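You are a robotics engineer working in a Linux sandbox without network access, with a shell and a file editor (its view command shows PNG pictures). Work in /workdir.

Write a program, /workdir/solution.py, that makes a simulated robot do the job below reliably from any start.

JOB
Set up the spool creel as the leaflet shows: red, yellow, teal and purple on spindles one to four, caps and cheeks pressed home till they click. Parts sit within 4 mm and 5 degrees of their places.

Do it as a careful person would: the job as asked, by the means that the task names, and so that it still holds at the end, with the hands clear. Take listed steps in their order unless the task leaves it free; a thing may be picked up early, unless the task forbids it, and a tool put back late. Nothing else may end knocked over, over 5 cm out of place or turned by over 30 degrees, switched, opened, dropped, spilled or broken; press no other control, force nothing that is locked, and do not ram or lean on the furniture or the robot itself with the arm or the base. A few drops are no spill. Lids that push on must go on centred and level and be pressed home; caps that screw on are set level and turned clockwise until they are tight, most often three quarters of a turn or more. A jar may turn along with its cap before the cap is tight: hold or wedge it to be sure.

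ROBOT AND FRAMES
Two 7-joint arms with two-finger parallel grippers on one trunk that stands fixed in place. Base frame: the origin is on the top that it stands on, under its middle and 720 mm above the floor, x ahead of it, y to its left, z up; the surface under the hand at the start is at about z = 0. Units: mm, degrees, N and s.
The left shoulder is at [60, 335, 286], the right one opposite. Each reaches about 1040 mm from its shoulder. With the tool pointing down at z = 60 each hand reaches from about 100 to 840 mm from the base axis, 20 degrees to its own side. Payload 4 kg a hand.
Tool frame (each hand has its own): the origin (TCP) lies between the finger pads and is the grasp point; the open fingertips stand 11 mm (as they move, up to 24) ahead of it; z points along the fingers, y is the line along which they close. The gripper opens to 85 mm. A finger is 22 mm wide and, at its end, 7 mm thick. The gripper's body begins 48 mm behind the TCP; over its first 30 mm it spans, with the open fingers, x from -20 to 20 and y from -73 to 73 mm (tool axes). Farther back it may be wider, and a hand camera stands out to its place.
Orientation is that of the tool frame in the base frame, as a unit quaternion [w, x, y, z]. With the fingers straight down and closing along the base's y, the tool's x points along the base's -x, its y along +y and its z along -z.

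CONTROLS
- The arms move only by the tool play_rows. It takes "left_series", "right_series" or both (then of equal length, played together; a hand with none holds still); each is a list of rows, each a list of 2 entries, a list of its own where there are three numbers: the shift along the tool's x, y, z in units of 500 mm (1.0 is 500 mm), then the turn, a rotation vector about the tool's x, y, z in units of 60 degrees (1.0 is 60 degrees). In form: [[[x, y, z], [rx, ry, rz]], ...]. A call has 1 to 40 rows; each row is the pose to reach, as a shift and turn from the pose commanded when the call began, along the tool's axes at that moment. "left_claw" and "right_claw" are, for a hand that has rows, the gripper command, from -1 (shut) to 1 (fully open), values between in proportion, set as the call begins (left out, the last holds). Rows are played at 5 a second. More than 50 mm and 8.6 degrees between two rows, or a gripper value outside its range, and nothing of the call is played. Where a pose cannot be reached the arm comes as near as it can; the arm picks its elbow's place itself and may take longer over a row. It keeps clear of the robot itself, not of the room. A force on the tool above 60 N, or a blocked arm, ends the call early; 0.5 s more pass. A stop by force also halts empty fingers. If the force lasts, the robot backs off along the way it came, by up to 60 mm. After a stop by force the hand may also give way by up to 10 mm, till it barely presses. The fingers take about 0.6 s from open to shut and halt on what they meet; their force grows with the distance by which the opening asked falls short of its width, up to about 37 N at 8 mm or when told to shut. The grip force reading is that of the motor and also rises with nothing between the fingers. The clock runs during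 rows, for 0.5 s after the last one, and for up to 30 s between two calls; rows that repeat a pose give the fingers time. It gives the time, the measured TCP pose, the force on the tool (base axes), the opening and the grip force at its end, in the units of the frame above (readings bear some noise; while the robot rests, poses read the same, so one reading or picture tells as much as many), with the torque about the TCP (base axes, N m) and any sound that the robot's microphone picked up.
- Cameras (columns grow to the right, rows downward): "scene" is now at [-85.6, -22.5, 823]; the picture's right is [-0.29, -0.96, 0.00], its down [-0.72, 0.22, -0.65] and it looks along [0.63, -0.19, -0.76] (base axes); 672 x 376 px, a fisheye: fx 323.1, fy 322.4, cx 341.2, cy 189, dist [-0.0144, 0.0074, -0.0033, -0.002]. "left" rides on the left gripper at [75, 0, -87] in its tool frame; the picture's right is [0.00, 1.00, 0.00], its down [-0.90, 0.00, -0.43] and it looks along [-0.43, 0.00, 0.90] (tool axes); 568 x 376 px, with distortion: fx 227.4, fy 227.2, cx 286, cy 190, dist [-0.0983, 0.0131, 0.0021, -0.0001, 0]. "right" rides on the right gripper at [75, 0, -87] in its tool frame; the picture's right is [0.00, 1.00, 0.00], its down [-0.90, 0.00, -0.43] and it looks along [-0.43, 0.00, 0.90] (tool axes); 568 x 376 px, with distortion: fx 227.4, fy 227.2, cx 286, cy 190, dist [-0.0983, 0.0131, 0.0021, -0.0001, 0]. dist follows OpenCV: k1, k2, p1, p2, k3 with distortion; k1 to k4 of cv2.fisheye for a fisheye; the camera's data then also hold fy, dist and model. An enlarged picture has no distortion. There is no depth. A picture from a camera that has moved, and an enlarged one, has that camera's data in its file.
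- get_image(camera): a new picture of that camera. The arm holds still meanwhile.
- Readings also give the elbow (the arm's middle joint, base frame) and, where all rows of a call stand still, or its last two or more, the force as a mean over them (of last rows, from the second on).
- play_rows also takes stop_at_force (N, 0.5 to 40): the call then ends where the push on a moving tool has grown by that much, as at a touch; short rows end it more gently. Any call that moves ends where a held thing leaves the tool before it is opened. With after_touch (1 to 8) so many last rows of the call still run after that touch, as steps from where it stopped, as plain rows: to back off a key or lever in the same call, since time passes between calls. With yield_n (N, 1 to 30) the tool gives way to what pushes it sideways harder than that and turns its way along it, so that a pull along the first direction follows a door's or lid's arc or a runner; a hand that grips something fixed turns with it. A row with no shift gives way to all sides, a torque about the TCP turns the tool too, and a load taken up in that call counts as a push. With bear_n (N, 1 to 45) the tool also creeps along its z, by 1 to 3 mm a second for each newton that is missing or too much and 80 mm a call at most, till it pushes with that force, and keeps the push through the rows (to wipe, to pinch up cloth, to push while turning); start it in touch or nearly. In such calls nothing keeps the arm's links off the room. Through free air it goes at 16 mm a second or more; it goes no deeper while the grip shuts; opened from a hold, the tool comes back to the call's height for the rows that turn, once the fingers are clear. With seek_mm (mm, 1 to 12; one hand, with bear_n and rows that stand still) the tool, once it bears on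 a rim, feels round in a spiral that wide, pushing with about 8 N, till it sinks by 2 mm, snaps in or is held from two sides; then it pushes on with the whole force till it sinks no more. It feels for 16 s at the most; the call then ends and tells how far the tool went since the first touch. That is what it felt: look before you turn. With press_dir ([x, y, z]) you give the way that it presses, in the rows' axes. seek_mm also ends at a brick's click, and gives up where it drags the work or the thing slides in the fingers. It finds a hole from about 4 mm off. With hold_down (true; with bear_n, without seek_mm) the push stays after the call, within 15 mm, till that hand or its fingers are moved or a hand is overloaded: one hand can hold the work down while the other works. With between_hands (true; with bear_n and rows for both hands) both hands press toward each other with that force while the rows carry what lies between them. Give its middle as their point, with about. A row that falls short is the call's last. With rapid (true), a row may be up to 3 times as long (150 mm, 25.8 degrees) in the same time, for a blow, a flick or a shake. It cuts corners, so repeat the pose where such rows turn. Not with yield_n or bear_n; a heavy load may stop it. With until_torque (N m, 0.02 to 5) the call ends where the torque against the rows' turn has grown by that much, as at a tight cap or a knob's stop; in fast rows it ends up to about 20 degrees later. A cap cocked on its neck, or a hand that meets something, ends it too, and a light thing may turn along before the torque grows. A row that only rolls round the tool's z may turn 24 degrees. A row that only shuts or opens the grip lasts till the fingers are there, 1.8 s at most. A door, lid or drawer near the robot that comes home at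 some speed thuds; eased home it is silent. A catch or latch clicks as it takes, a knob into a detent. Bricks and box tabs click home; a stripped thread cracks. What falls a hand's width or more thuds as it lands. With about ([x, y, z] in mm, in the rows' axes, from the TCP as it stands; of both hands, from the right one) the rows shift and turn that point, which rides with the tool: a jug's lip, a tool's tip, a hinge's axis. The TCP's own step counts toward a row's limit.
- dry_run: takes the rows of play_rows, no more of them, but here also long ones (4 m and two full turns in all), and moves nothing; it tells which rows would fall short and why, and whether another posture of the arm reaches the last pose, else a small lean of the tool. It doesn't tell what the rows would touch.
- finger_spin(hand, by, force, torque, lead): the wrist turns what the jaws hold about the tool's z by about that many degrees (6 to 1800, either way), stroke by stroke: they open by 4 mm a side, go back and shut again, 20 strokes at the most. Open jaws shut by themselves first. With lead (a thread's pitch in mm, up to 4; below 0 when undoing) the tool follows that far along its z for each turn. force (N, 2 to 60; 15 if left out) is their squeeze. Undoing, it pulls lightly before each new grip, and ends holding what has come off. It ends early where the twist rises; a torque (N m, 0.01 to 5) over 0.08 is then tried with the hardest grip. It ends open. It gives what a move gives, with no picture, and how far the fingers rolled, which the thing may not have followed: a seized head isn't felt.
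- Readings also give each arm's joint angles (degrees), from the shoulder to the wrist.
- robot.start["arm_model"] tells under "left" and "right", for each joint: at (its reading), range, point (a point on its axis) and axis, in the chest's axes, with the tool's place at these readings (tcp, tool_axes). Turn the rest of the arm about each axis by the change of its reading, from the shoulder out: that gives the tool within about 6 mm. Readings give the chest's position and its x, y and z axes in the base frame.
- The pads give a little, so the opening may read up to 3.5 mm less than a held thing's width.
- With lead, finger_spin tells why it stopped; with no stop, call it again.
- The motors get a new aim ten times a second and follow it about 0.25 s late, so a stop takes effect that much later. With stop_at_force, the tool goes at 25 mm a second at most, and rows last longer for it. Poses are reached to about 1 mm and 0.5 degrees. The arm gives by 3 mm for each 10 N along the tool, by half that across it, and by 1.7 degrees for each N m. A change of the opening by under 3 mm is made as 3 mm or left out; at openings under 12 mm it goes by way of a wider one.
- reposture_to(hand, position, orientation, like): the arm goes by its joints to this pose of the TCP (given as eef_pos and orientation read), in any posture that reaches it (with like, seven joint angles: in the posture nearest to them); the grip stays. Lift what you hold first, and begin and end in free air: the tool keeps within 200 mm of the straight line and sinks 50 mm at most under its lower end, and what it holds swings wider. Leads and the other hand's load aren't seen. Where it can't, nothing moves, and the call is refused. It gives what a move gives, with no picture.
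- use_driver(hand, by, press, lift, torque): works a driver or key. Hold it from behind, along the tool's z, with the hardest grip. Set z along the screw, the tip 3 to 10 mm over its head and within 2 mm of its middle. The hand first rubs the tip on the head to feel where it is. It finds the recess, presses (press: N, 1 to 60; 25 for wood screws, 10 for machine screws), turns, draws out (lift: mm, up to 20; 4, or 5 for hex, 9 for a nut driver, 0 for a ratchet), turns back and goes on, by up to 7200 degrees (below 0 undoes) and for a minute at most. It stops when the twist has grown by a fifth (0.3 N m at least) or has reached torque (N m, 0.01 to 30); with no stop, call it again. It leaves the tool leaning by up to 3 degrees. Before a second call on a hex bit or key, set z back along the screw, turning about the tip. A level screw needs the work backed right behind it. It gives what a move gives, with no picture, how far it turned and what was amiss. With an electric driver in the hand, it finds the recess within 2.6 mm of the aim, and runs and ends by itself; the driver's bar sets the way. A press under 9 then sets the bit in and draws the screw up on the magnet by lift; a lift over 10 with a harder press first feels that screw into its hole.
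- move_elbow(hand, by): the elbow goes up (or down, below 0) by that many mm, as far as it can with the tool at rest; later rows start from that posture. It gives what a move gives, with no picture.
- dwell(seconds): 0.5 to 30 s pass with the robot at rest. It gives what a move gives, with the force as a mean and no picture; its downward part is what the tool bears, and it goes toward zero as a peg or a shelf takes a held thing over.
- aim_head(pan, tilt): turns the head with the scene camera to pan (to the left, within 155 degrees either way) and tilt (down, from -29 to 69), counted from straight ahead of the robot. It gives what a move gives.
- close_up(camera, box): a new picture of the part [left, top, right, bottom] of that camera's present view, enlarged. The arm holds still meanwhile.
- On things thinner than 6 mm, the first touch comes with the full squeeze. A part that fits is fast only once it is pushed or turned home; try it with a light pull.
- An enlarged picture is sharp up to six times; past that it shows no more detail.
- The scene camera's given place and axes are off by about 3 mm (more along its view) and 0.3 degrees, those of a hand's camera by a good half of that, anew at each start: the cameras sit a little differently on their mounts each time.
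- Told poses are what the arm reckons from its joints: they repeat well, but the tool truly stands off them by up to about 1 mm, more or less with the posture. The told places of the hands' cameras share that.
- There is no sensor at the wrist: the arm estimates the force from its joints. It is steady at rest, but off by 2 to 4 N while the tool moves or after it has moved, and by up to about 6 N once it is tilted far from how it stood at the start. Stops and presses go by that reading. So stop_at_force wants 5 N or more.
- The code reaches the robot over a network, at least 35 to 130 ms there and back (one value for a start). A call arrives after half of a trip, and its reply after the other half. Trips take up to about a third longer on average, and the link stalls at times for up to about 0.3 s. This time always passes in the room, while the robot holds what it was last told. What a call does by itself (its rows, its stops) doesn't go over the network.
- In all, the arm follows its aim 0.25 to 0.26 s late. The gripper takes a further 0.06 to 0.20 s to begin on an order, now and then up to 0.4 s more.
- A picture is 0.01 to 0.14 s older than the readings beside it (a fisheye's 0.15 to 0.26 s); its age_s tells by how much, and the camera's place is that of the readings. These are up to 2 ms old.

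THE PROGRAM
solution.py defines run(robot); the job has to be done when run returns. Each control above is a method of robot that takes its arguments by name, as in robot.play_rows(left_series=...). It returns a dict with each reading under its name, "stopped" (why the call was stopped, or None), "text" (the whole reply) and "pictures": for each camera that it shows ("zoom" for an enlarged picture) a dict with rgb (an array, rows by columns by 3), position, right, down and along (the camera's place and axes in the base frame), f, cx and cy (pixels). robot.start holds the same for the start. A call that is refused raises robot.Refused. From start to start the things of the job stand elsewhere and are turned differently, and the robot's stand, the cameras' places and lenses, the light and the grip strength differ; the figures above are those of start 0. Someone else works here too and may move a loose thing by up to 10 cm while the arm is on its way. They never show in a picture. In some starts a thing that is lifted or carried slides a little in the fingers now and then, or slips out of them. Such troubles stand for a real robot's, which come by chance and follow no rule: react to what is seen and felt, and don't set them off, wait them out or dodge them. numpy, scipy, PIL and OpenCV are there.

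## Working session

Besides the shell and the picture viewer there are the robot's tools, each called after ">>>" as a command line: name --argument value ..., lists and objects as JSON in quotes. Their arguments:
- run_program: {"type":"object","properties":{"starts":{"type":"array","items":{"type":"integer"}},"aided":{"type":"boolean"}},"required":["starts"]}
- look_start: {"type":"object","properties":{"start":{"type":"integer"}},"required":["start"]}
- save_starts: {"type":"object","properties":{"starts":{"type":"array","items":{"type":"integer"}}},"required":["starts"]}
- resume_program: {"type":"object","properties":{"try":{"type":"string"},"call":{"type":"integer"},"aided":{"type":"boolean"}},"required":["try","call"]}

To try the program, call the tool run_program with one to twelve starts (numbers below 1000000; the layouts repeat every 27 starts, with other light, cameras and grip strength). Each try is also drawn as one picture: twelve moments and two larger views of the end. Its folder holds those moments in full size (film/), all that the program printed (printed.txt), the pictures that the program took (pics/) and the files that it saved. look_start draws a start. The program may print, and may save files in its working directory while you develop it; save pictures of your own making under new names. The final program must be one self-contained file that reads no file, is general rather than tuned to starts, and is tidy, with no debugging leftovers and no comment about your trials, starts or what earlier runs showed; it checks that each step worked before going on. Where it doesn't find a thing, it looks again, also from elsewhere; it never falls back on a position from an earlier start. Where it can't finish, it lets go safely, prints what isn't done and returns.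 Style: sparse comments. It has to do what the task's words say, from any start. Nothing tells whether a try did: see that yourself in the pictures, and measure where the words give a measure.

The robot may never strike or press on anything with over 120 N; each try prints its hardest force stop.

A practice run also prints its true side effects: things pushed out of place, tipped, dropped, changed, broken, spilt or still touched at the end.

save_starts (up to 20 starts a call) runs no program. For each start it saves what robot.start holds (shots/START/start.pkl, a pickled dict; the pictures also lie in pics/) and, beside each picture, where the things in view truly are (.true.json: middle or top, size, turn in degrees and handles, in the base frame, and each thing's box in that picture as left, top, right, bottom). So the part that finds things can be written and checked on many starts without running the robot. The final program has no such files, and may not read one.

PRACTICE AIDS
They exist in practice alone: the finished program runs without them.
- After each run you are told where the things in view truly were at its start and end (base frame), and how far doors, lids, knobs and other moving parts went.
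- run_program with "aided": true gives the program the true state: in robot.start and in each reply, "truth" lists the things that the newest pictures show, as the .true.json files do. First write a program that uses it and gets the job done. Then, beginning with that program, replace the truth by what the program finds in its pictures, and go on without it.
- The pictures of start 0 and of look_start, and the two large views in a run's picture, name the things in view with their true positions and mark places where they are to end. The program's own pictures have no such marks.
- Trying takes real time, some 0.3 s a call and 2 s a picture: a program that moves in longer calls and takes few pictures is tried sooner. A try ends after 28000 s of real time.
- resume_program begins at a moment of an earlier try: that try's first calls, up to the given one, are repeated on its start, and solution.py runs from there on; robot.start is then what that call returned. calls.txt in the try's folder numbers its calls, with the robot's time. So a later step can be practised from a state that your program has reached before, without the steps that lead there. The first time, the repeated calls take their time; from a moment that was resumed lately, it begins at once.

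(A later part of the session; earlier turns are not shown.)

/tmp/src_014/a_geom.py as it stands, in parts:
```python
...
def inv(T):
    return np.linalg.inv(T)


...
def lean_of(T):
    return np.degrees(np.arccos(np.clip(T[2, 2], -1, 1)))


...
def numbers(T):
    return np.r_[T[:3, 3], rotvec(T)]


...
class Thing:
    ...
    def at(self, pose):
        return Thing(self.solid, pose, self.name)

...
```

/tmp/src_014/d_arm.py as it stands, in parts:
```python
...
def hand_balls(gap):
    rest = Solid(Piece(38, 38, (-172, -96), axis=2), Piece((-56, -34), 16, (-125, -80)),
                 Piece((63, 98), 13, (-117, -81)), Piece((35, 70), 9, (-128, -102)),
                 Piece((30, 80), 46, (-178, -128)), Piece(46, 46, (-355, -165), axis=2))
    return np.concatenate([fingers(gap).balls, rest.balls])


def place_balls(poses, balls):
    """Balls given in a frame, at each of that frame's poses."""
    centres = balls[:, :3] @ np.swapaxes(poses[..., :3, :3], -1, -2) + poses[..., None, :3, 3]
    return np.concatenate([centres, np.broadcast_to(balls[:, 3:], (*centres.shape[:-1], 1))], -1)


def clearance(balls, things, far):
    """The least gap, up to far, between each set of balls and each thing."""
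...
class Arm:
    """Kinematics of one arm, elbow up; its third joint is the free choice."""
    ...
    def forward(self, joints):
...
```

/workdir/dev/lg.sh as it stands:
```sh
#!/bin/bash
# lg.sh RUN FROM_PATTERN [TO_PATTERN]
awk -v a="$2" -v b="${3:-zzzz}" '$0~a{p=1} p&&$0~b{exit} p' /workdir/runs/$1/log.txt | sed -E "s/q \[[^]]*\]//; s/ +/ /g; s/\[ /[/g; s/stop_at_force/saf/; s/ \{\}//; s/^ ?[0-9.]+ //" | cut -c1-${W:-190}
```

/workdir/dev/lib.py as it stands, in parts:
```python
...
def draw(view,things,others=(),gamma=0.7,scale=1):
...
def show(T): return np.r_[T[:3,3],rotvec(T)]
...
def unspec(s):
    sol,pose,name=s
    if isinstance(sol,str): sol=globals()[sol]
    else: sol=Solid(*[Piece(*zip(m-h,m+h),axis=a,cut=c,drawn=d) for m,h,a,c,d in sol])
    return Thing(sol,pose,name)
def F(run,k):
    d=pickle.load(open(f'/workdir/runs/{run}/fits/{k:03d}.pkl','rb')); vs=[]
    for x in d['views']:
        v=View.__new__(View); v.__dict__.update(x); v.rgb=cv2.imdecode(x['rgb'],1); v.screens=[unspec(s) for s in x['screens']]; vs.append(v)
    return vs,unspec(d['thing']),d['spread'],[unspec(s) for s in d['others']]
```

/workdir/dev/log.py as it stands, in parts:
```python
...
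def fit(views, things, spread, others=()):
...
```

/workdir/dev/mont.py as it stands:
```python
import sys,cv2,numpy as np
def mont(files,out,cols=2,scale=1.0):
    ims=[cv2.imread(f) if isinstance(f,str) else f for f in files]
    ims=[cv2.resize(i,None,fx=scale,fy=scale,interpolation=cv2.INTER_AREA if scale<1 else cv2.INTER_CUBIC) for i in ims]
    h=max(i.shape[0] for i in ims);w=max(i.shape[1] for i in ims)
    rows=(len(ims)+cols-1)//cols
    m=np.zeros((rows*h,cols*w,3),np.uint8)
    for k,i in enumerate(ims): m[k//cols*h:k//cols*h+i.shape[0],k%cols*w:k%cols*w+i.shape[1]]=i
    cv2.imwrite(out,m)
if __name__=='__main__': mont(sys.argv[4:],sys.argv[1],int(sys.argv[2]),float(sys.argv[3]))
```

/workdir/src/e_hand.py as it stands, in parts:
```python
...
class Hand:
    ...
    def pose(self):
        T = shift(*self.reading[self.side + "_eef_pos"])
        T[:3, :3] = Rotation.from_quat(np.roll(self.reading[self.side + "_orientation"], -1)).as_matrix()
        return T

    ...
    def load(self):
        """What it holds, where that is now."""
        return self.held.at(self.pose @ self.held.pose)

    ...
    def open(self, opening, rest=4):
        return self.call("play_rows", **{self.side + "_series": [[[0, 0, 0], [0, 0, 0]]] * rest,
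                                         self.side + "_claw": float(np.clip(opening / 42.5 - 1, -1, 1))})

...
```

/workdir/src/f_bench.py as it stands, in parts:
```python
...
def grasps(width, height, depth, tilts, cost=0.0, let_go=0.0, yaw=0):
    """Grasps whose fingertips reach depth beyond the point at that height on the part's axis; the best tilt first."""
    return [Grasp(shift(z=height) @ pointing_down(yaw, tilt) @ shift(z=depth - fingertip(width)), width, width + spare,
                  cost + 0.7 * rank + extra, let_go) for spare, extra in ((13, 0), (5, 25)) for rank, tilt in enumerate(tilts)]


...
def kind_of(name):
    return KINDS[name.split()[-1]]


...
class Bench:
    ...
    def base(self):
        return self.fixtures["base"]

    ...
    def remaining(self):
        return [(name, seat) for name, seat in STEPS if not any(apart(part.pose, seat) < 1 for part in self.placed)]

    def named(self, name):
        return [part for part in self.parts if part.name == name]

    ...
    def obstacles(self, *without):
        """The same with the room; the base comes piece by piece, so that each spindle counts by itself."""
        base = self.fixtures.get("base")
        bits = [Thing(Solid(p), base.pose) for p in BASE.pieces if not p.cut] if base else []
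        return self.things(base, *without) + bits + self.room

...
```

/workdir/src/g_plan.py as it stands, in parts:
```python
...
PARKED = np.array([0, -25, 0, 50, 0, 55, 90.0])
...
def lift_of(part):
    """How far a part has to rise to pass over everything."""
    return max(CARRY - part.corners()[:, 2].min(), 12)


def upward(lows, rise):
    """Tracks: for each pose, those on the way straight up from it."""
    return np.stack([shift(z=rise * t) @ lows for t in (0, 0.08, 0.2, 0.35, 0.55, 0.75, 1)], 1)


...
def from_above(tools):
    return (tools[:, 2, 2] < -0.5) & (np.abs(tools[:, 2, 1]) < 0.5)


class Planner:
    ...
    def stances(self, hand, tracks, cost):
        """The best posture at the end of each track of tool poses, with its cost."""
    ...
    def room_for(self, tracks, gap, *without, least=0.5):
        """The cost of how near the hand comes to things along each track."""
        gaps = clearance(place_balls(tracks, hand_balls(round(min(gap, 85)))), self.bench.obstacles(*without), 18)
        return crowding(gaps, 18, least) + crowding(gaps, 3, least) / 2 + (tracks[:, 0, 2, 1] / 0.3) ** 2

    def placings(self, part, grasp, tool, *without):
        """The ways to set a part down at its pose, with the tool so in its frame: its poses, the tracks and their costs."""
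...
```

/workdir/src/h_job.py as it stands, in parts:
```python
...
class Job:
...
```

View /tmp/m.png

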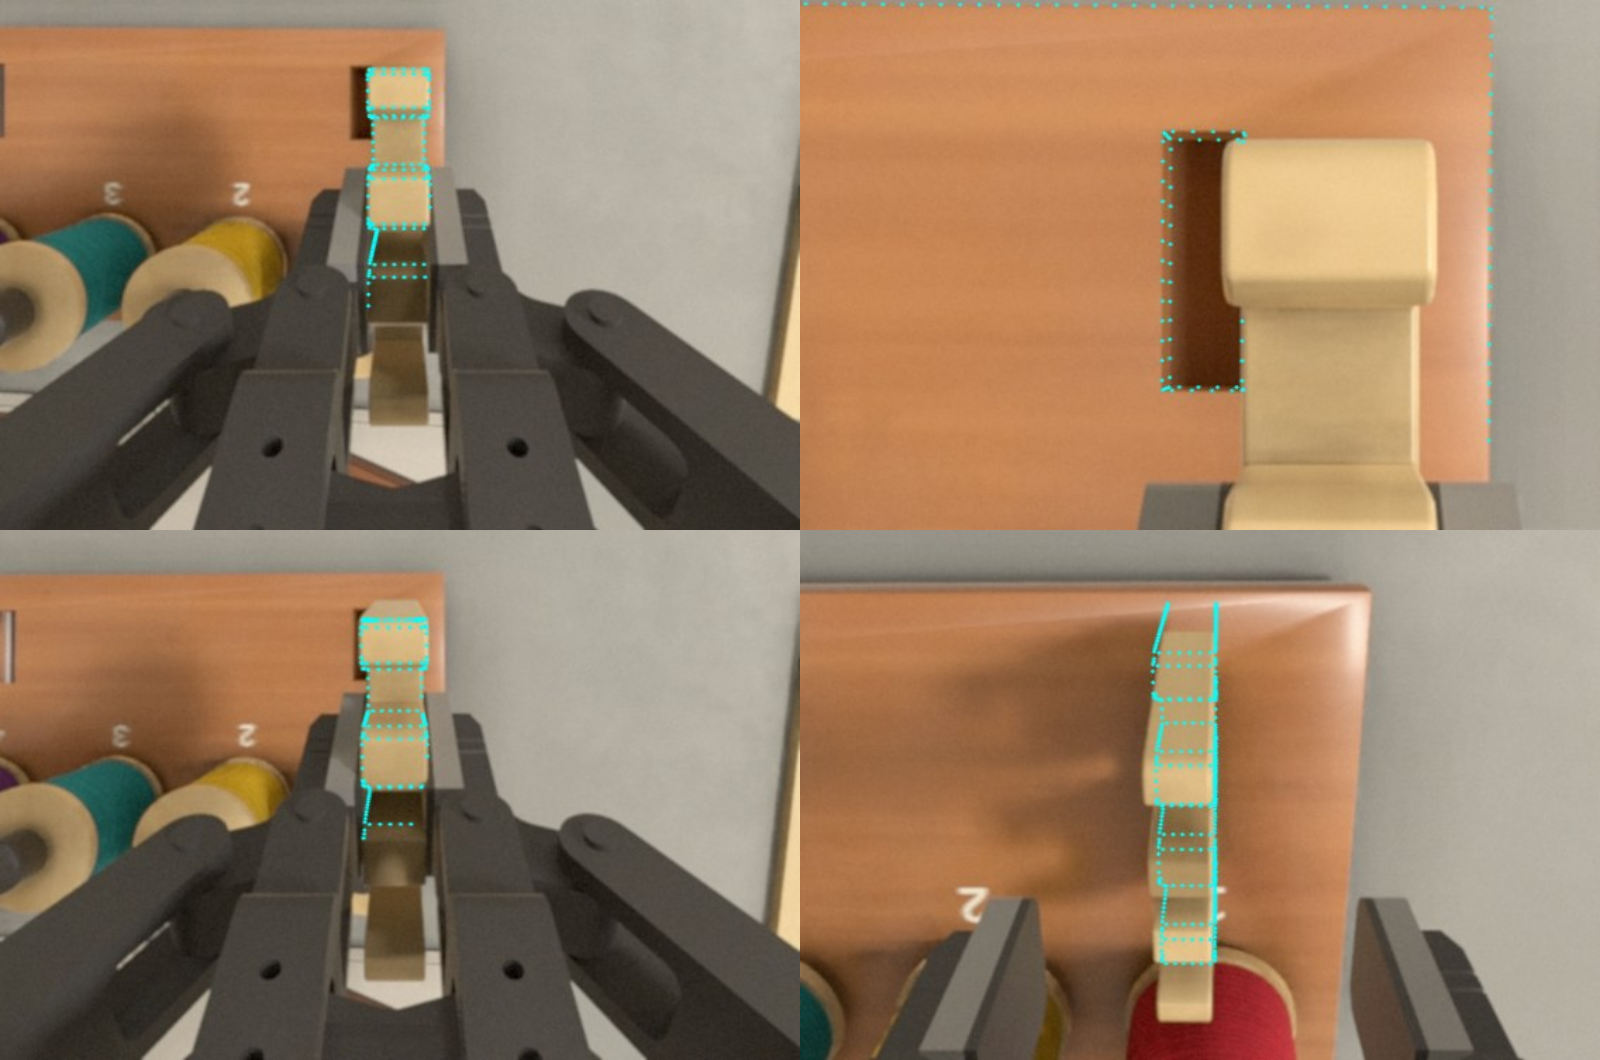

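```bash
cd /workdir && for k in washer spool cap cheek reed bar; do echo "== $k"; grep -H "check_load" runs/019_start*/log.txt | grep " fit " | grep " $k " | sed -E 's/runs.019_start([0-9]+).log.txt: *[0-9.]+ /s\1 /; s/ +/ /g; s/\[ /[/g; s/check_load\*//; s/ at .*err/ err/; s/ (red|yellow|teal|purple)//; s/'$k' share//; s/moved//' | awk '{printf "%s%s", $0, (NR%2? "   |   ":"\n")}' | cut -c1-200 | head -14; echo; done
```

```text
== washer
s0 #30 fit 11   1.00  [-0.34 0.1 -0.44 0.02 -2.35 -0. ] err [-0.41 0.1 -1.58]   |   s0 #50 fit 17   1.00  [-0.31 0.54 -0.31 -0.36 -0.11 -0. ] err [-0.96 0.35 -0.82]
s0 #82 fit 31   1.00  [-0.29 0.71 -0.61 -0.13 -0.17 0. ] err [-0.66 -0.26 -0.51]   |   s0 #109 fit 37   1.00  [-1.19 -0.75 -0.12 0. 0.02 -0. ] err [-1.55 0.48 -0.96]
s5 #31 fit 11   1.00  [0.44 0.53 -0.95 -0.06 -2.52 0. ] err [-0.81 -0.14 -1.41]   |   s5 #51 fit 17   1.00  [0.33 0.27 -1.06 -0.06 -2.68 -0. ] err [-0.29 0.41 -1.51]
s5 #75 fit 23   0.99  [-0.79 0.37 -0.89 -0.13 1.65 0. ] err [-0.93 0.47 -1. ]   |   s5 #98 fit 29   1.00  [0.12 0.27 -0.33 -0.07 -2.22 0. ] err [-0.29 0.74 -0.82]
s6 #31 fit 11   1.00  [0.52 0.41 -0.6 0.06 -2.64 -0. ] err [-0.34 0.66 -2.1 ]   |   s6 #54 fit 17   0.99  [-2.55 -0.46 -0.67 0.12 1.87 -0. ] err [1.05 0.99 -1.05]
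s6 #79 fit 23   0.99  [-0.62 -0.66 -1.04 0.21 1.72 0. ] err [1.1 0.74 -0.81]   |   s6 #101 fit 29   1.00  [-0.51 -0.59 -0.83 0.06 -0.25 -0. ] err [0.94 1. -1.23]
s7 #33 fit 11   1.00  [0.15 -0.36 -0.59 0.06 -2.98 0. ] err [0.04 -0.21 -1.27]   |   s7 #58 fit 17   0.98  [1.11 0.39 -0.21 0.03 1.2 -0. ] err [0. -0.22 -1.22]
s7 #80 fit 23   1.00  [0.17 0.31 -0.23 -0.04 1.2 -0. ] err [0.21 -0.13 -0.62]   |   s7 #113 fit 37   1.00  [0.3 -0.5 -0.87 0.07 -2.33 -0. ] err [-0.29 -0.39 -1.34]
s8 #30 fit 11   1.00  [-0.33 0.52 -0.12 -0. -2.72 -0. ] err [-0.38 -1.12 -0.73]   |   s8 #65 fit 25   1.00  [0.31 0.74 0.29 -0.1 1.66 0. ] err [0.15 -0.16 -0.6 ]
s8 #91 fit 31   1.00  [1.03 1.03 -0.09 -0.08 1.56 0. ] err [0.03 -0.26 -0.37]   |   s8 #117 fit 37   0.99  [1.95 -0.85 -0.51 0.09 -2.92 0. ] err [0.07 -0.72 -1.78]
s9 #31 fit 11   0.95  [1.74 -1.22 0.18 0.07 -2.71 -0. ] err [0.55 1.06 -1.41]   |   s9 #66 fit 25   0.95  [-2.61 -1.66 -0.27 0.08 1.94 0. ] err [2.12 1.12 -1.14]
s9 #91 fit 31   0.91  [-0.03 0.79 -0.6 -0.08 0.05 -0. ] err [0.69 0.3 -1.44]   |   s9 #116 fit 37   1.00  [0.18 0.49 0.18 0.01 0.23 0. ] err [0.06 1.47 -1.01]

== spool
s0 #129 fit 43   0.96  [0.06 -0.7 -0.79 0.2 0.17 0. ] err [-0.95 -0.1 -1.84]   |   s0 #151 fit 49   0.96  [0.85 -1.09 -0.6 -0.06 0.13 -0. ] err [-1.39 -0.2 -1.24]
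s0 #174 fit 55   0.92  [0.18 1.05 -0.08 -0.14 -0.04 -0. ] err [-0.32 0.12 -1.09]   |   s0 #198 fit 61   0.99  [0.54 -0.75 -0.65 0.17 0.19 0. ] err [-0.7 -0.36 -1.69]
s5 #120 fit 35   0.93  [0.01 -0.09 -0.5 0.41 0.19 -0. ] err [0.28 -0.02 -1.58]   |   s5 #141 fit 41   0.95  [0.53 -0.93 -0.24 0.11 0.11 -0. ] err [-0.55 0.24 -1.26]
s5 #175 fit 55   0.93  [0.2 0.96 -0.27 -0.1 -0.08 -0. ] err [-0.74 1.06 -1.09]   |   s5 #298 fit 154   0.96  [0.08 -0.3 -0.92 0.25 0.01 0. ] err [-0.75 0.29 -1.54]
s6 #153 fit 45   0.94  [-0.38 0.58 -0.68 0.07 0.16 0. ] err [-0.24 0.72 -0.47]   |   s6 #174 fit 51   0.95  [-0. 0.69 -0.7 -0.17 0.18 0. ] err [0.08 0.06 -0.56]
s6 #208 fit 60   0.94  [2.56 -0.71 -0.3 -0.07 -0.08 0. ] err [-0.01 0.94 -1.48]   |   s6 #233 fit 66   0.98  [0.5 0.18 -1.05 -0.19 0.1 0. ] err [-0.55 0.87 -0.36]
s7 #135 fit 43   0.98  [0.99 -0.62 -0.95 0.16 0.05 0. ] err [-0.78 -0.95 -0.79]   |   s7 #155 fit 49   0.96  [0.45 -0.3 -0.52 0.33 0.11 0. ] err [-0.13 -0.66 -0.31]
s7 #193 fit 71   0.97  [0.03 0.51 0.05 -0.15 0. 0. ] err [-0.61 -0.2 -0.49]   |   s7 #217 fit 77   0.98  [-1.52 -0.49 -1.27 0.14 0.15 0. ] err [-0.62 0.03 -0.21]
s8 #140 fit 43   0.75  [2.55 0.87 -1.22 -0.03 -1.22 0. ] err [-1.81 0.11 -2.36]   |   s8 #140 fit 44   0.83  [2.64 1.42 -1.21 0.43 -1.32 0. ] err [-2.05 -0.03 -2.35]
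s8 #140 fit 45   0.83  [0.04 0.03 -0.02 0.03 -0.01 -0. ] err [-2.08 -0.02 -2.37]   |   s8 #164 fit 51   0.95  [1.14 0.06 0.01 -0.07 -0.03 -0. ] err [-0.2 -0.98 -1.27]
s8 #184 fit 57   0.85  [1.91 -0.5 -1.44 -0.37 -1.43 0. ] err [0.89 0.84 -2.37]   |   s8 #208 fit 63   0.93  [-0.21 -0.14 0.11 -0.1 0.07 -0. ] err [0.36 -1.17 -0.48]
s9 #139 fit 43   0.92  [-0.26 1.45 -1.09 0.04 0.18 0. ] err [0.62 0.74 -1.81]   |   s9 #159 fit 49   0.88  [-0.43 0.86 -0.27 0.1 0.13 -0. ] err [0.52 0.89 -1.78]
s9 #186 fit 55   0.92  [0.1 -0.49 0.02 0.3 -0.32 0. ] err [0.37 0.36 -1.49]   |   s9 #211 fit 61   0.91  [-1.23 0.63 -0.46 -0.25 0.2 0. ] err [0.3 0.47 -1.17]

== cap
s0 #221 fit 67   0.92  [-0.41 0.52 -0.81 -0.39 1.43 0. ] err [-0.89 0.61 -1.48]   |   s0 #254 fit 73   0.87  [-0.25 -1.14 -2.69 0.65 2.6 -0. ] err [-0.25 -0.68 -2.65]
s0 #283 fit 79   0.84  [1.21 -0.95 -3.12 0.17 2.62 -0. ] err [-0.34 -0.77 -3.2 ]   |   s0 #318 fit 87   0.86  [1.05 -1.1 -2.36 0.52 1.99 0. ] err [-0.84 -0.12 -1.67]
s5 #320 fit 160   0.85  [0.12 -0.11 -0.19 0.37 2.27 -0. ] err [0.42 -0.99 -2.16]   |   s5 #350 fit 166   0.83  [0.24 -0.4 -0.78 0.33 2.06 0. ] err [-1. 0.16 -0.91]
s5 #378 fit 172   0.81  [0.35 -0.04 -1.01 -0.05 2.17 -0. ] err [0.33 -0.14 -1.51]   |   s5 #410 fit 178   0.90  [0.13 0.45 -0.47 -0.18 1.33 -0. ] err [-0.2 0.85 -1.72]
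s6 #254 fit 72   0.86  [2.04 -0.9 -1.87 0.68 0.9 0. ] err [-0.79 1.87 -1.55]   |   s6 #287 fit 78   0.93  [0.2 1.19 -0.99 0.19 -1.25 -0. ] err [-0.95 0.82 -1.49]
s6 #322 fit 84   0.85  [-0.34 0.04 -1.07 -0.1 1.52 -0. ] err [-0.05 0.6 -1.24]   |   s6 #353 fit 90   0.88  [0.57 1.18 -0.87 -0.62 0.61 0. ] err [-0.48 1.07 -0.78]
s7 #238 fit 83   0.87  [0.81 -0.95 -1.05 0.61 2.25 -0. ] err [-0.08 -0.57 -0.53]   |   s7 #269 fit 89   0.95  [0.07 -0.61 -0.69 0.22 2.34 -0. ] err [-0.48 -0.13 -0.27]
s7 #299 fit 95   0.91  [0.5 -0.63 -3.16 0.23 3.16 -0. ] err [0.33 -1.05 -2.17]   |   s7 #331 fit 101   0.95  [-0.02 -0.02 -1.1 -0.16 -0.95 0. ] err [-0.16 -0.78 -0.95]
s8 #232 fit 69   0.91  [1.16 -1.01 -0.78 0.52 1.73 -0. ] err [0.07 -1.17 -1.39]   |   s8 #288 fit 79   0.94  [-0.46 1.07 -0.38 -0.41 1.42 0. ] err [-0.79 -0.63 -1.56]
s8 #321 fit 85   0.95  [-0.9 1.07 0.2 -0.18 1.31 0. ] err [-0.68 -0.97 -0.76]   |   s8 #440 fit 115   0.93  [0.17 -0.77 0.95 -0.05 -1.96 -0. ] err [-0.21 -1.78 -0.09]
s8 #466 fit 122   0.92  [-0.59 1.17 -0.61 -0.09 0.43 0. ] err [0.59 -0.94 -1.25]   |   s9 #233 fit 67   0.84  [-0.17 0.63 -2.27 -0.32 1.87 -0. ] err [0.94 0.38 -2.45]
s9 #265 fit 73   0.91  [1.62 0.76 -1.72 -0.35 -1.53 -0. ] err [-0.12 1.4 -1.23]   |   s9 #301 fit 79   0.89  [0.74 0.76 -1.35 -0.29 0.67 0. ] err [1.53 0.46 -2.65]
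s9 #345 fit 85   0.86  [0.13 1.21 -2.32 -0.26 2.53 -0. ] err [1.65 0.3 -2.15]   |   

== cheek
s0 #349 fit 94   0.84  [0.11 -0.22 0.89 0.46 -0.16 -0.08] err    |   s0 #376 fit 100   0.89  [0.45 -0.38 -0.11 0.24 0.09 0.25] err 
s5 #446 fit 185   0.97  [-0.13 0.64 -1.01 -0.1 -0.18 0.15] err    |   s6 #382 fit 97   0.85  [-0.12 -0.09 0.22 0.54 -0.03 -0.1 ] err 
s6 #402 fit 103   0.87  [0.28 -0.5 -0.02 0.39 0.08 -0.04] err    |   s7 #369 fit 108   0.87  [-0.56 0.21 1.48 -0.11 -0.31 0.05] err [-1.16 -0.64 0.02]
s7 #389 fit 114   0.92  [-0.12 0.15 0.05 -0.26 0.31 0.18] err [15.02 -226.34 126.79]   |   s8 #506 fit 130   0.79  [1.12 0.46 -1.34 -0.09 -0.09 0.73] err 
s8 #506 fit 131   0.73  [-1.38 1.13 4.59 1.18 2.77 -0.03] err    |   s8 #506 fit 132   0.74  [-0. -0.05 -0.05 0.06 -0. -0.3 ] err 
s8 #535 fit 138   0.90  [0.07 0.28 0.75 -0.29 -0.07 -0.14] err    |   s9 #380 fit 92   0.83  [2.09 0.35 0.42 -0.18 -1.62 0.35] err 
s9 #395 fit 95   0.83  [1.34 0.47 5.39 0.29 3.83 0.28] err    |   s9 #493 fit 186   0.87  [0.28 0.03 0.32 0.26 0.16 0.75] err 
s9 #508 fit 189   0.15  [-2.06 0.3 -0.52 -0.38 -2.94 -0.07] err    |   s9 #508 fit 190   0.26  [-16.6 -0.76 -8.83 -1.97 8.33 4.63] err 
s9 #508 fit 191   0.30  [0.14 0.16 -0.17 0.08 0.02 0.27] err    |   s9 #529 fit 200   0.87  [0.55 -0.47 -0.21 0.59 -0.35 0.55] err 
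s9 #544 fit 203   0.16  [-6.1 -0.15 -0.04 0.27 -0.59 -0.04] err    |   s9 #544 fit 204   0.36  [-21.92 0.42 8.54 -0.14 -17.78 4.35] err 
s9 #544 fit 205   0.38  [-0.27 0.1 -1.53 -0.05 -2.71 0.17] err    |   s9 #566 fit 214   0.86  [0.46 0.09 -0.2 0.32 -0.37 0.88] err 
s9 #583 fit 218   0.35  [-3.3 -0.3 -1.24 0.45 -3.51 0.07] err    |   s9 #583 fit 219   0.49  [-25.18 -0.17 4.43 -0.33 -18.97 4.59] err 
s9 #583 fit 220   0.52  [-1.58 -0.09 -2.06 -0.04 1.77 0.19] err    |   s9 #588 fit 223   0.30  [1.41 0.08 1.06 0.33 1.69 -0.28] err 
s9 #588 fit 224   0.38  [-10.19 -1.01 -9.22 -0.09 -12.19 1.3 ] err    |   s9 #588 fit 225   0.37  [0.03 -0.01 0.08 0.01 -0.02 0.04] err 

== reed
s0 #412 fit 106   0.96  [1.04 0.21 -0.42 -0.14 0.22 -0.28] err [-0.1 0.58 -0.41]   |   s6 #436 fit 110   0.97  [-0.18 -0.23 -0.05 0.05 0.29 -0.1 ] err [-0.06 0.71 -0.83]
s7 #419 fit 120   0.98  [0.58 0.24 -0.61 -0.08 0.38 -0.3 ] err [-0.68 0.88 -0.71]   |   s8 #557 fit 144   0.98  [-0.39 0.03 -0.9 0.12 0.24 0.35] err [-0.07 -0.8 -1.06]

== bar
s0 #433 fit 112   0.79  [-0.61 -0.77 -0.13 0. -0.3 0.29] err [-0.91 0.32 -1.15]   |   s0 #433 fit 113   0.82  [-2.32 -1.02 -1.59 0. -2.47 -0.05] err [-1.21 2.02 -2.61]
s0 #433 fit 114   0.81  [-0.1 -0.01 -0.04 0. -0.11 -0.01] err [-1.22 2.11 -2.66]   |   s0 #454 fit 122   0.93  [1.41 -0.24 0.26 0. 0.31 0.19] err [0.08 1.3 -0.74]
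s6 #459 fit 116   0.91  [0.75 0.07 -0.39 -0. -0.43 0.1 ] err [0.27 1.13 -1.02]   |   s6 #479 fit 122   0.86  [0.79 -0.58 -0.27 0. -0.19 -0.17] err [1.54 1.03 -0.79]
s7 #444 fit 126   0.97  [0.43 0.25 -0.01 0. 0.4 -0.27] err [-0.23 -0.18 -0.22]   |   s7 #464 fit 134   0.90  [1.21 -0.03 -0.13 0. 0.08 0.32] err [0.65 -0.71 0.21]
s8 #578 fit 150   0.88  [-0.92 -0. -0.22 0. -0.42 0.34] err [-0.13 -1.16 -1.31]   |   s8 #604 fit 158   0.99  [0.49 -0.94 0.32 -0. 0.87 -0.59] err [0.12 2.12 1.89]
```

```bash
cd /workdir && cat > /tmp/t.py <<'EOF'
from lib import *
ims=[]
for run,k in (('019_start9',92),('019_start9',186),('019_start8',130),('019_start7',108),('019_start0',94)):
    vs,t,sp,o=F(run,k)
    print(run,k,np.array(sp))
    for s in (sp,(1,.4,1,.4,.3,.4),(.5,.4,.5,.3,.1,.3),(2.5,.4,2.5,.4,.3,.4)):
        p,sh=fit(vs,t,s,o); print('   ',numbers(inv(t.pose)@p),'%.2f'%sh)
    if k==92:
        for p in (t.pose,fit(vs,t,sp,o)[0],fit(vs,t,(1,.4,1,.4,.3,.4),o)[0]):
            im=draw(vs[0],[t.at(p)],scale=2); h,w=im.shape[:2]
            ims.append(im[int(h*.08):int(h*.68),int(w*.4):int(w*.6)])
cv2.imwrite('/tmp/m.png',np.hstack(ims)); print(ims[0].shape)
EOF
PYTHONPATH=dev python3 /tmp/t.py
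```

```text
Traceback (most recent call last):
  File "/tmp/t.py", line 1, in <module>
    from lib import *
  File "/workdir/dev/lib.py", line 4, in <module>
    for _f in sorted(glob.glob('/workdir/src/?_*.py')): exec(compile(open(_f).read(),_f,'exec'))
                                                        ~~~~^^^^^^^^^^^^^^^^^^^^^^^^^^^^^^^^^^^^
  File "/workdir/src/a_geom.py", line 7, in <module>
    import cv2
ModuleNotFoundError: No module named 'cv2'
```

View /tmp/m.png

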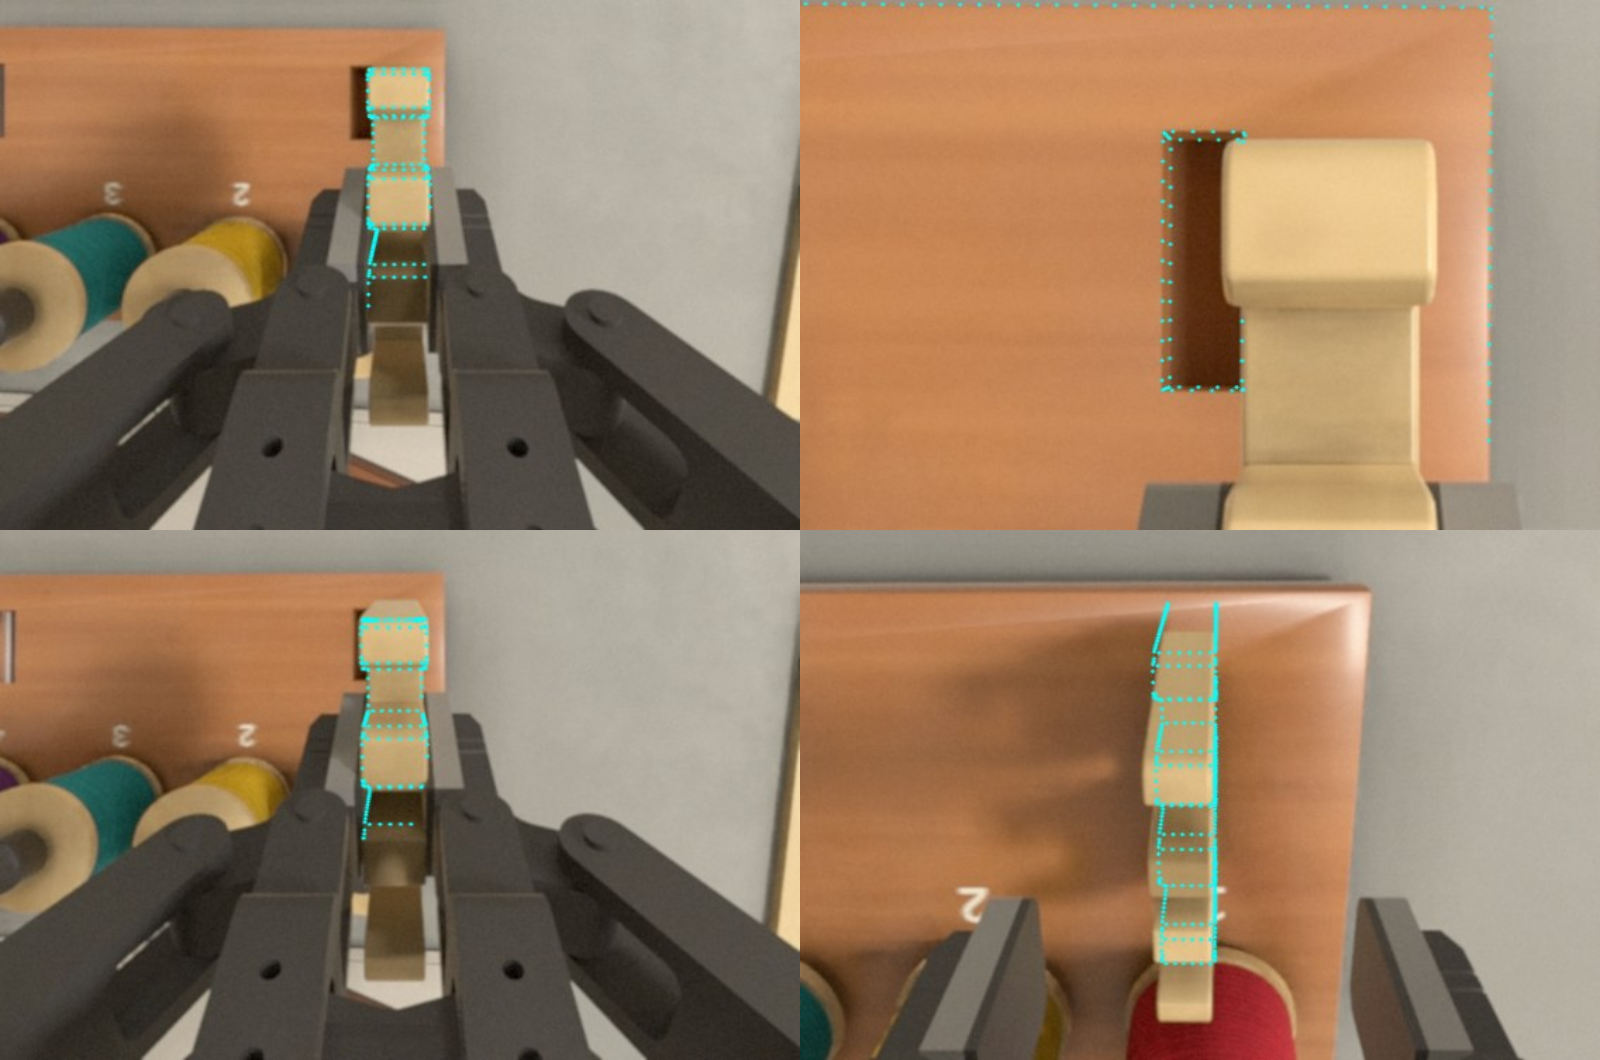

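```bash
cd /workdir && echo $PYTHONPATH && printf '#!/bin/bash\ncd /workdir; PYTHONPATH=dev:$PYTHONPATH python3 "$@"\n' > dev/py && chmod +x dev/py && dev/py /tmp/t.py
```

```text
019_start9 92 [3.32 0.41 3.32 0.54 3.   0.53]
    [ 2.18  0.33  1.21 -0.21 -1.66  0.38] 0.81
    [ 0.55  0.37 -0.48 -0.14 -0.01  0.31] 0.71
    [ 0.59  0.37  0.1  -0.11  0.01  0.24] 0.73
    [ 0.62  0.39 -0.64 -0.11 -0.06  0.32] 0.75
019_start9 186 [2.97 0.42 2.97 0.49 3.   0.48]
    [0.26 0.05 0.3  0.23 0.2  0.79] 0.86
    [ 0.25 -0.06  0.43  0.2   0.06  0.63] 0.88
    [ 0.3  -0.14  0.4   0.13  0.02  0.53] 0.90
    [ 0.24 -0.04  0.48  0.2   0.03  0.65] 0.88
019_start8 130 [3.33 0.42 3.33 0.54 3.   0.54]
    [ 1.06  0.42 -1.32 -0.11 -0.01  0.72] 0.80
    [ 0.98  0.41 -0.67 -0.04  0.07  0.56] 0.77
    [ 0.99  0.38 -0.21  0.06  0.03  0.3 ] 0.79
    [ 1.07  0.42 -1.34 -0.07 -0.01  0.57] 0.76
019_start7 108 [2.97 0.41 2.97 0.48 3.   0.48]
    [-0.58  0.24  1.45 -0.09 -0.28  0.1 ] 0.88
    [-0.46  0.22  1.15 -0.09 -0.1   0.07] 0.87
    [-0.12  0.27  0.71 -0.06  0.    0.11] 0.89
    [-0.63  0.24  1.36 -0.08 -0.13  0.08] 0.87
019_start0 94 [2.97 0.42 2.97 0.49 3.   0.49]
    [ 0.09 -0.21  0.88  0.45 -0.13 -0.07] 0.86
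    [ 0.13 -0.21  0.76  0.43 -0.06 -0.05] 0.87
    [ 0.23 -0.26  0.58  0.35  0.01 -0.08] 0.86
    [ 0.07 -0.21  0.84  0.43 -0.06 -0.06] 0.86
(452, 227, 3)
```

View /tmp/m.png

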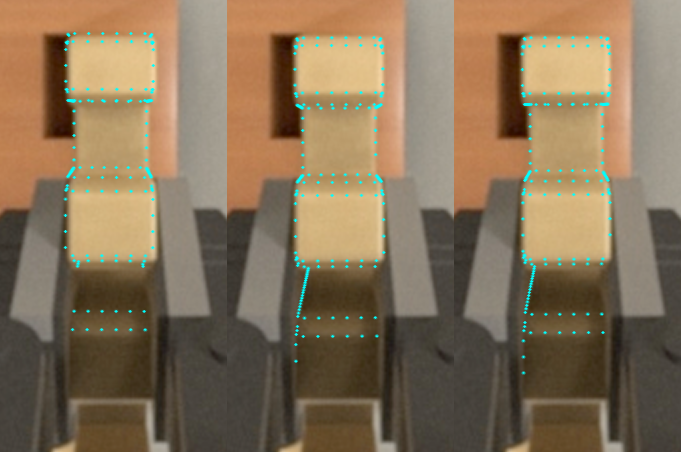

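```bash
cd /workdir && ls runs/019_start5/state | tr '\n' ' '; ls runs/019_start0/state | tr '\n' ' '; cat >> dev/lib.py <<'EOF'
def load_job(run,n):
    d=pickle.load(open(f'/workdir/runs/{run}/state/{n}.pkl','rb'))
    class R: pass
    r=R(); r.start={**d['start'],'pictures':{}}
    for s in ('left','right'):
        arm=Arm(r.start,s); T=arm.forward(PARKED[None])[0][0]
        r.start.update({s+'_eef_pos':T[:3,3],s+'_orientation':np.roll(Rotation.from_matrix(T[:3,:3]).as_quat(),1),s+'_joint angles':PARKED,s+'_finger_gap':30})
    job=Job(r); b=job.bench
    b.fixtures={k:unspec(t) for k,t in d['fixtures'].items()}; b.spots,b.unseen=d['spots'],d['unseen']
    for k in ('room','loose','racked','fallen','placed'): setattr(b,k,[unspec(t) for t in d.get(k,())])
    return job
EOF
cat > /tmp/t.py <<'EOF'
from lib import *
job=load_job('019_start5',463); b=job.bench; pl=job.planner
name,seat=b.remaining()[0]; part=b.named(name)[0]; seat=b.base.pose@seat
print(name,show(part.pose),show(seat))
kind=kind_of(name)
def worst(tracks,gap,*wo):
    ob=b.obstacles(*wo); g=clearance(place_balls(tracks,hand_balls(round(min(gap,85)))),ob,18)
    return [(round(r.min(),1),ob[r.argmin()].name or r.argmin()) for r in g]
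for g in kind.grasps[:5]:
    turns=kind.turns[from_above(part.pose@kind.turns@g.pose)]
    ups=upward(part.pose@turns@g.pose,lift_of(part)); uc=pl.room_for(ups,g.opening,part)
    _,downs,dc=pl.placings(part.at(seat),g,g.pose,part)
    print(round(180-lean_of(g.pose)),'up',uc,worst(ups,g.opening,part),'down',dc,worst(downs,g.width+7,part))
    for h in b.hands: print('    ',h.side,pl.stances(h,ups,np.zeros(2))[0],pl.stances(h,downs,np.zeros(2))[0])
EOF
dev/py /tmp/t.py;  W=150 dev/lg.sh 019_start0 "#38[1-4] " "#399 " | grep -v "repo "
```

```text
106.pkl 129.pkl 151.pkl 185.pkl 308.pkl 337.pkl 366.pkl 39.pkl 395.pkl 426.pkl 463.pkl 59.pkl 85.pkl 9.pkl 117.pkl 138.pkl 159.pkl 183.pkl 206.pkl 237.pkl 269.pkl 301.pkl 336.pkl 365.pkl 38.pkl 397.pkl 421.pkl 442.pkl 58.pkl 9.pkl 92.pkl cheek [ 295.04 -397.79   19.5     0.      0.      4.35] [ 151.67 -228.34   24.5     0.      0.     -5.97]
0 up [0. 0.] [(np.float64(18.0), 'leaflet'), (np.float64(18.0), 'leaflet')] down [ 0. inf] [(np.float64(17.7), np.int64(14)), (np.float64(-16.0), np.int64(14))]
     left [inf inf] [1.37 1.4 ]
     right [6.65 6.65] [inf inf]
12 up [0. 0.] [(np.float64(18.0), 'leaflet'), (np.float64(18.0), 'leaflet')] down [ 0. inf] [(np.float64(18.0), 'leaflet'), (np.float64(-24.0), np.int64(14))]
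     left [inf inf] [0.2  7.59]
     right [3.47  inf] [inf inf]
12 up [0. 0.] [(np.float64(18.0), 'leaflet'), (np.float64(18.0), 'leaflet')] down [0.7 inf] [(np.float64(12.7), np.int64(14)), (np.float64(-6.6), np.int64(14))]
     left [inf inf] [6.67 0.19]
     right [ inf 2.26] [inf inf]
25 up [0. 0.] [(np.float64(18.0), 'leaflet'), (np.float64(18.0), 'leaflet')] down [4.02  inf] [(np.float64(6.3), 'cap'), (np.float64(-23.9), np.int64(14))]
     left [inf inf] [0.78  inf]
     right [2.37  inf] [inf inf]
38 up [ 0. inf] [(np.float64(18.0), 'leaflet'), (np.float64(-1.2), np.int64(14))] down [inf inf] [(np.float64(-9.7), 'cap'), (np.float64(-23.4), np.int64(14))]
     left [inf inf] [2.16 8.29]
     right [4.33  inf] [ 4. inf]
#381 play r insert 3 {'saf': 8} [282.8 -281.9 78.2] F [-1. -0.8 2.3] gap 12.0 36.9 STOP
#381 insert 0.0s height 0.3
#382 play r let_go 3 {'right_claw': -0.55} [282.8 -281.9 78.2] F [-1. -0.4 1.6] gap 19.2 0.0 
#383 play r rise 6 [282.6 -282. 163.5] F [-0.7 -0.1 -1. ] gap 19.2 0.0 
#383 PRESS right cheek
#384 play r press 1 {'right_claw': -1.0} [282.6 -282. 163.5] F [-0.6 -0.2 -0.9] gap 0.0 27.2 
#384 !! press Hiccup the fingers can't get at the cheek to press it
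#384 RECOVER 
#388 PRESS left cheek
#389 play l press 1 {'left_claw': -1.0} [293.1 -229. 193.7] F [0.6 -1.9 1.1] gap 0.0 29.8 
#391 play l press 4 [280.2 -281. 116.7] F [0.5 -2. 0.6] gap 0.0 29.5 
#392 play l press 2 {'saf': 8} [281.3 -281.7 108.2] F [-0.8 -1.1 1.3] gap 0.0 29.6 STOP
#393 play l press 8 {'bear_n': 30} [281.1 -282.4 107.1] F [-3. 7.4 30.1] gap 0.0 29.3 {'heard': 'snap'} 
#394 play l press 2 [280.8 -281.8 107.3] F [-0.1 -1. 13.5] gap 0.0 27.6 
#395 play l press 1 {'left_claw': 0.18} [280.4 -281.6 107.6] F [-0.3 -1.5 -0.4] gap 50.0 0.0 
#396 play l rise 4 [279.8 -280.6 147.3] F [1.8 -1.4 -1.5] gap 50.0 0.0 
#396 EXAMINE left cheek
#397 fit 103 examine* cheek share 0.92 moved [0.46 -1.23 -2.16 0.12 0.55 0. ] at [280.84 -282.52 22.34] 1.3 err 
#397 examine 0.2s off 2.6 cheek
#397 attempt 0.3s ok
#397 STEP reed 
#397 TAKE reed 
#397 pick 0.1s (np.float64(3.4), 'right', [-20.0, 26.0, 30.0, 100.0, 0.0, 72.0, -139.0], 'spin', 0, 'tilt', 20, 'w', 6)
#397 FETCH reed right 
```

```bash
cd /workdir && python3 dev/mont.py /tmp/m.png 2 1.0 runs/019_start9/fits/100.jpg runs/019_start9/fits/103.jpg && python3 -c "
import cv2; print(cv2.imread('/tmp/m.png').shape)"
```

```text
(377, 1136, 3)
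```

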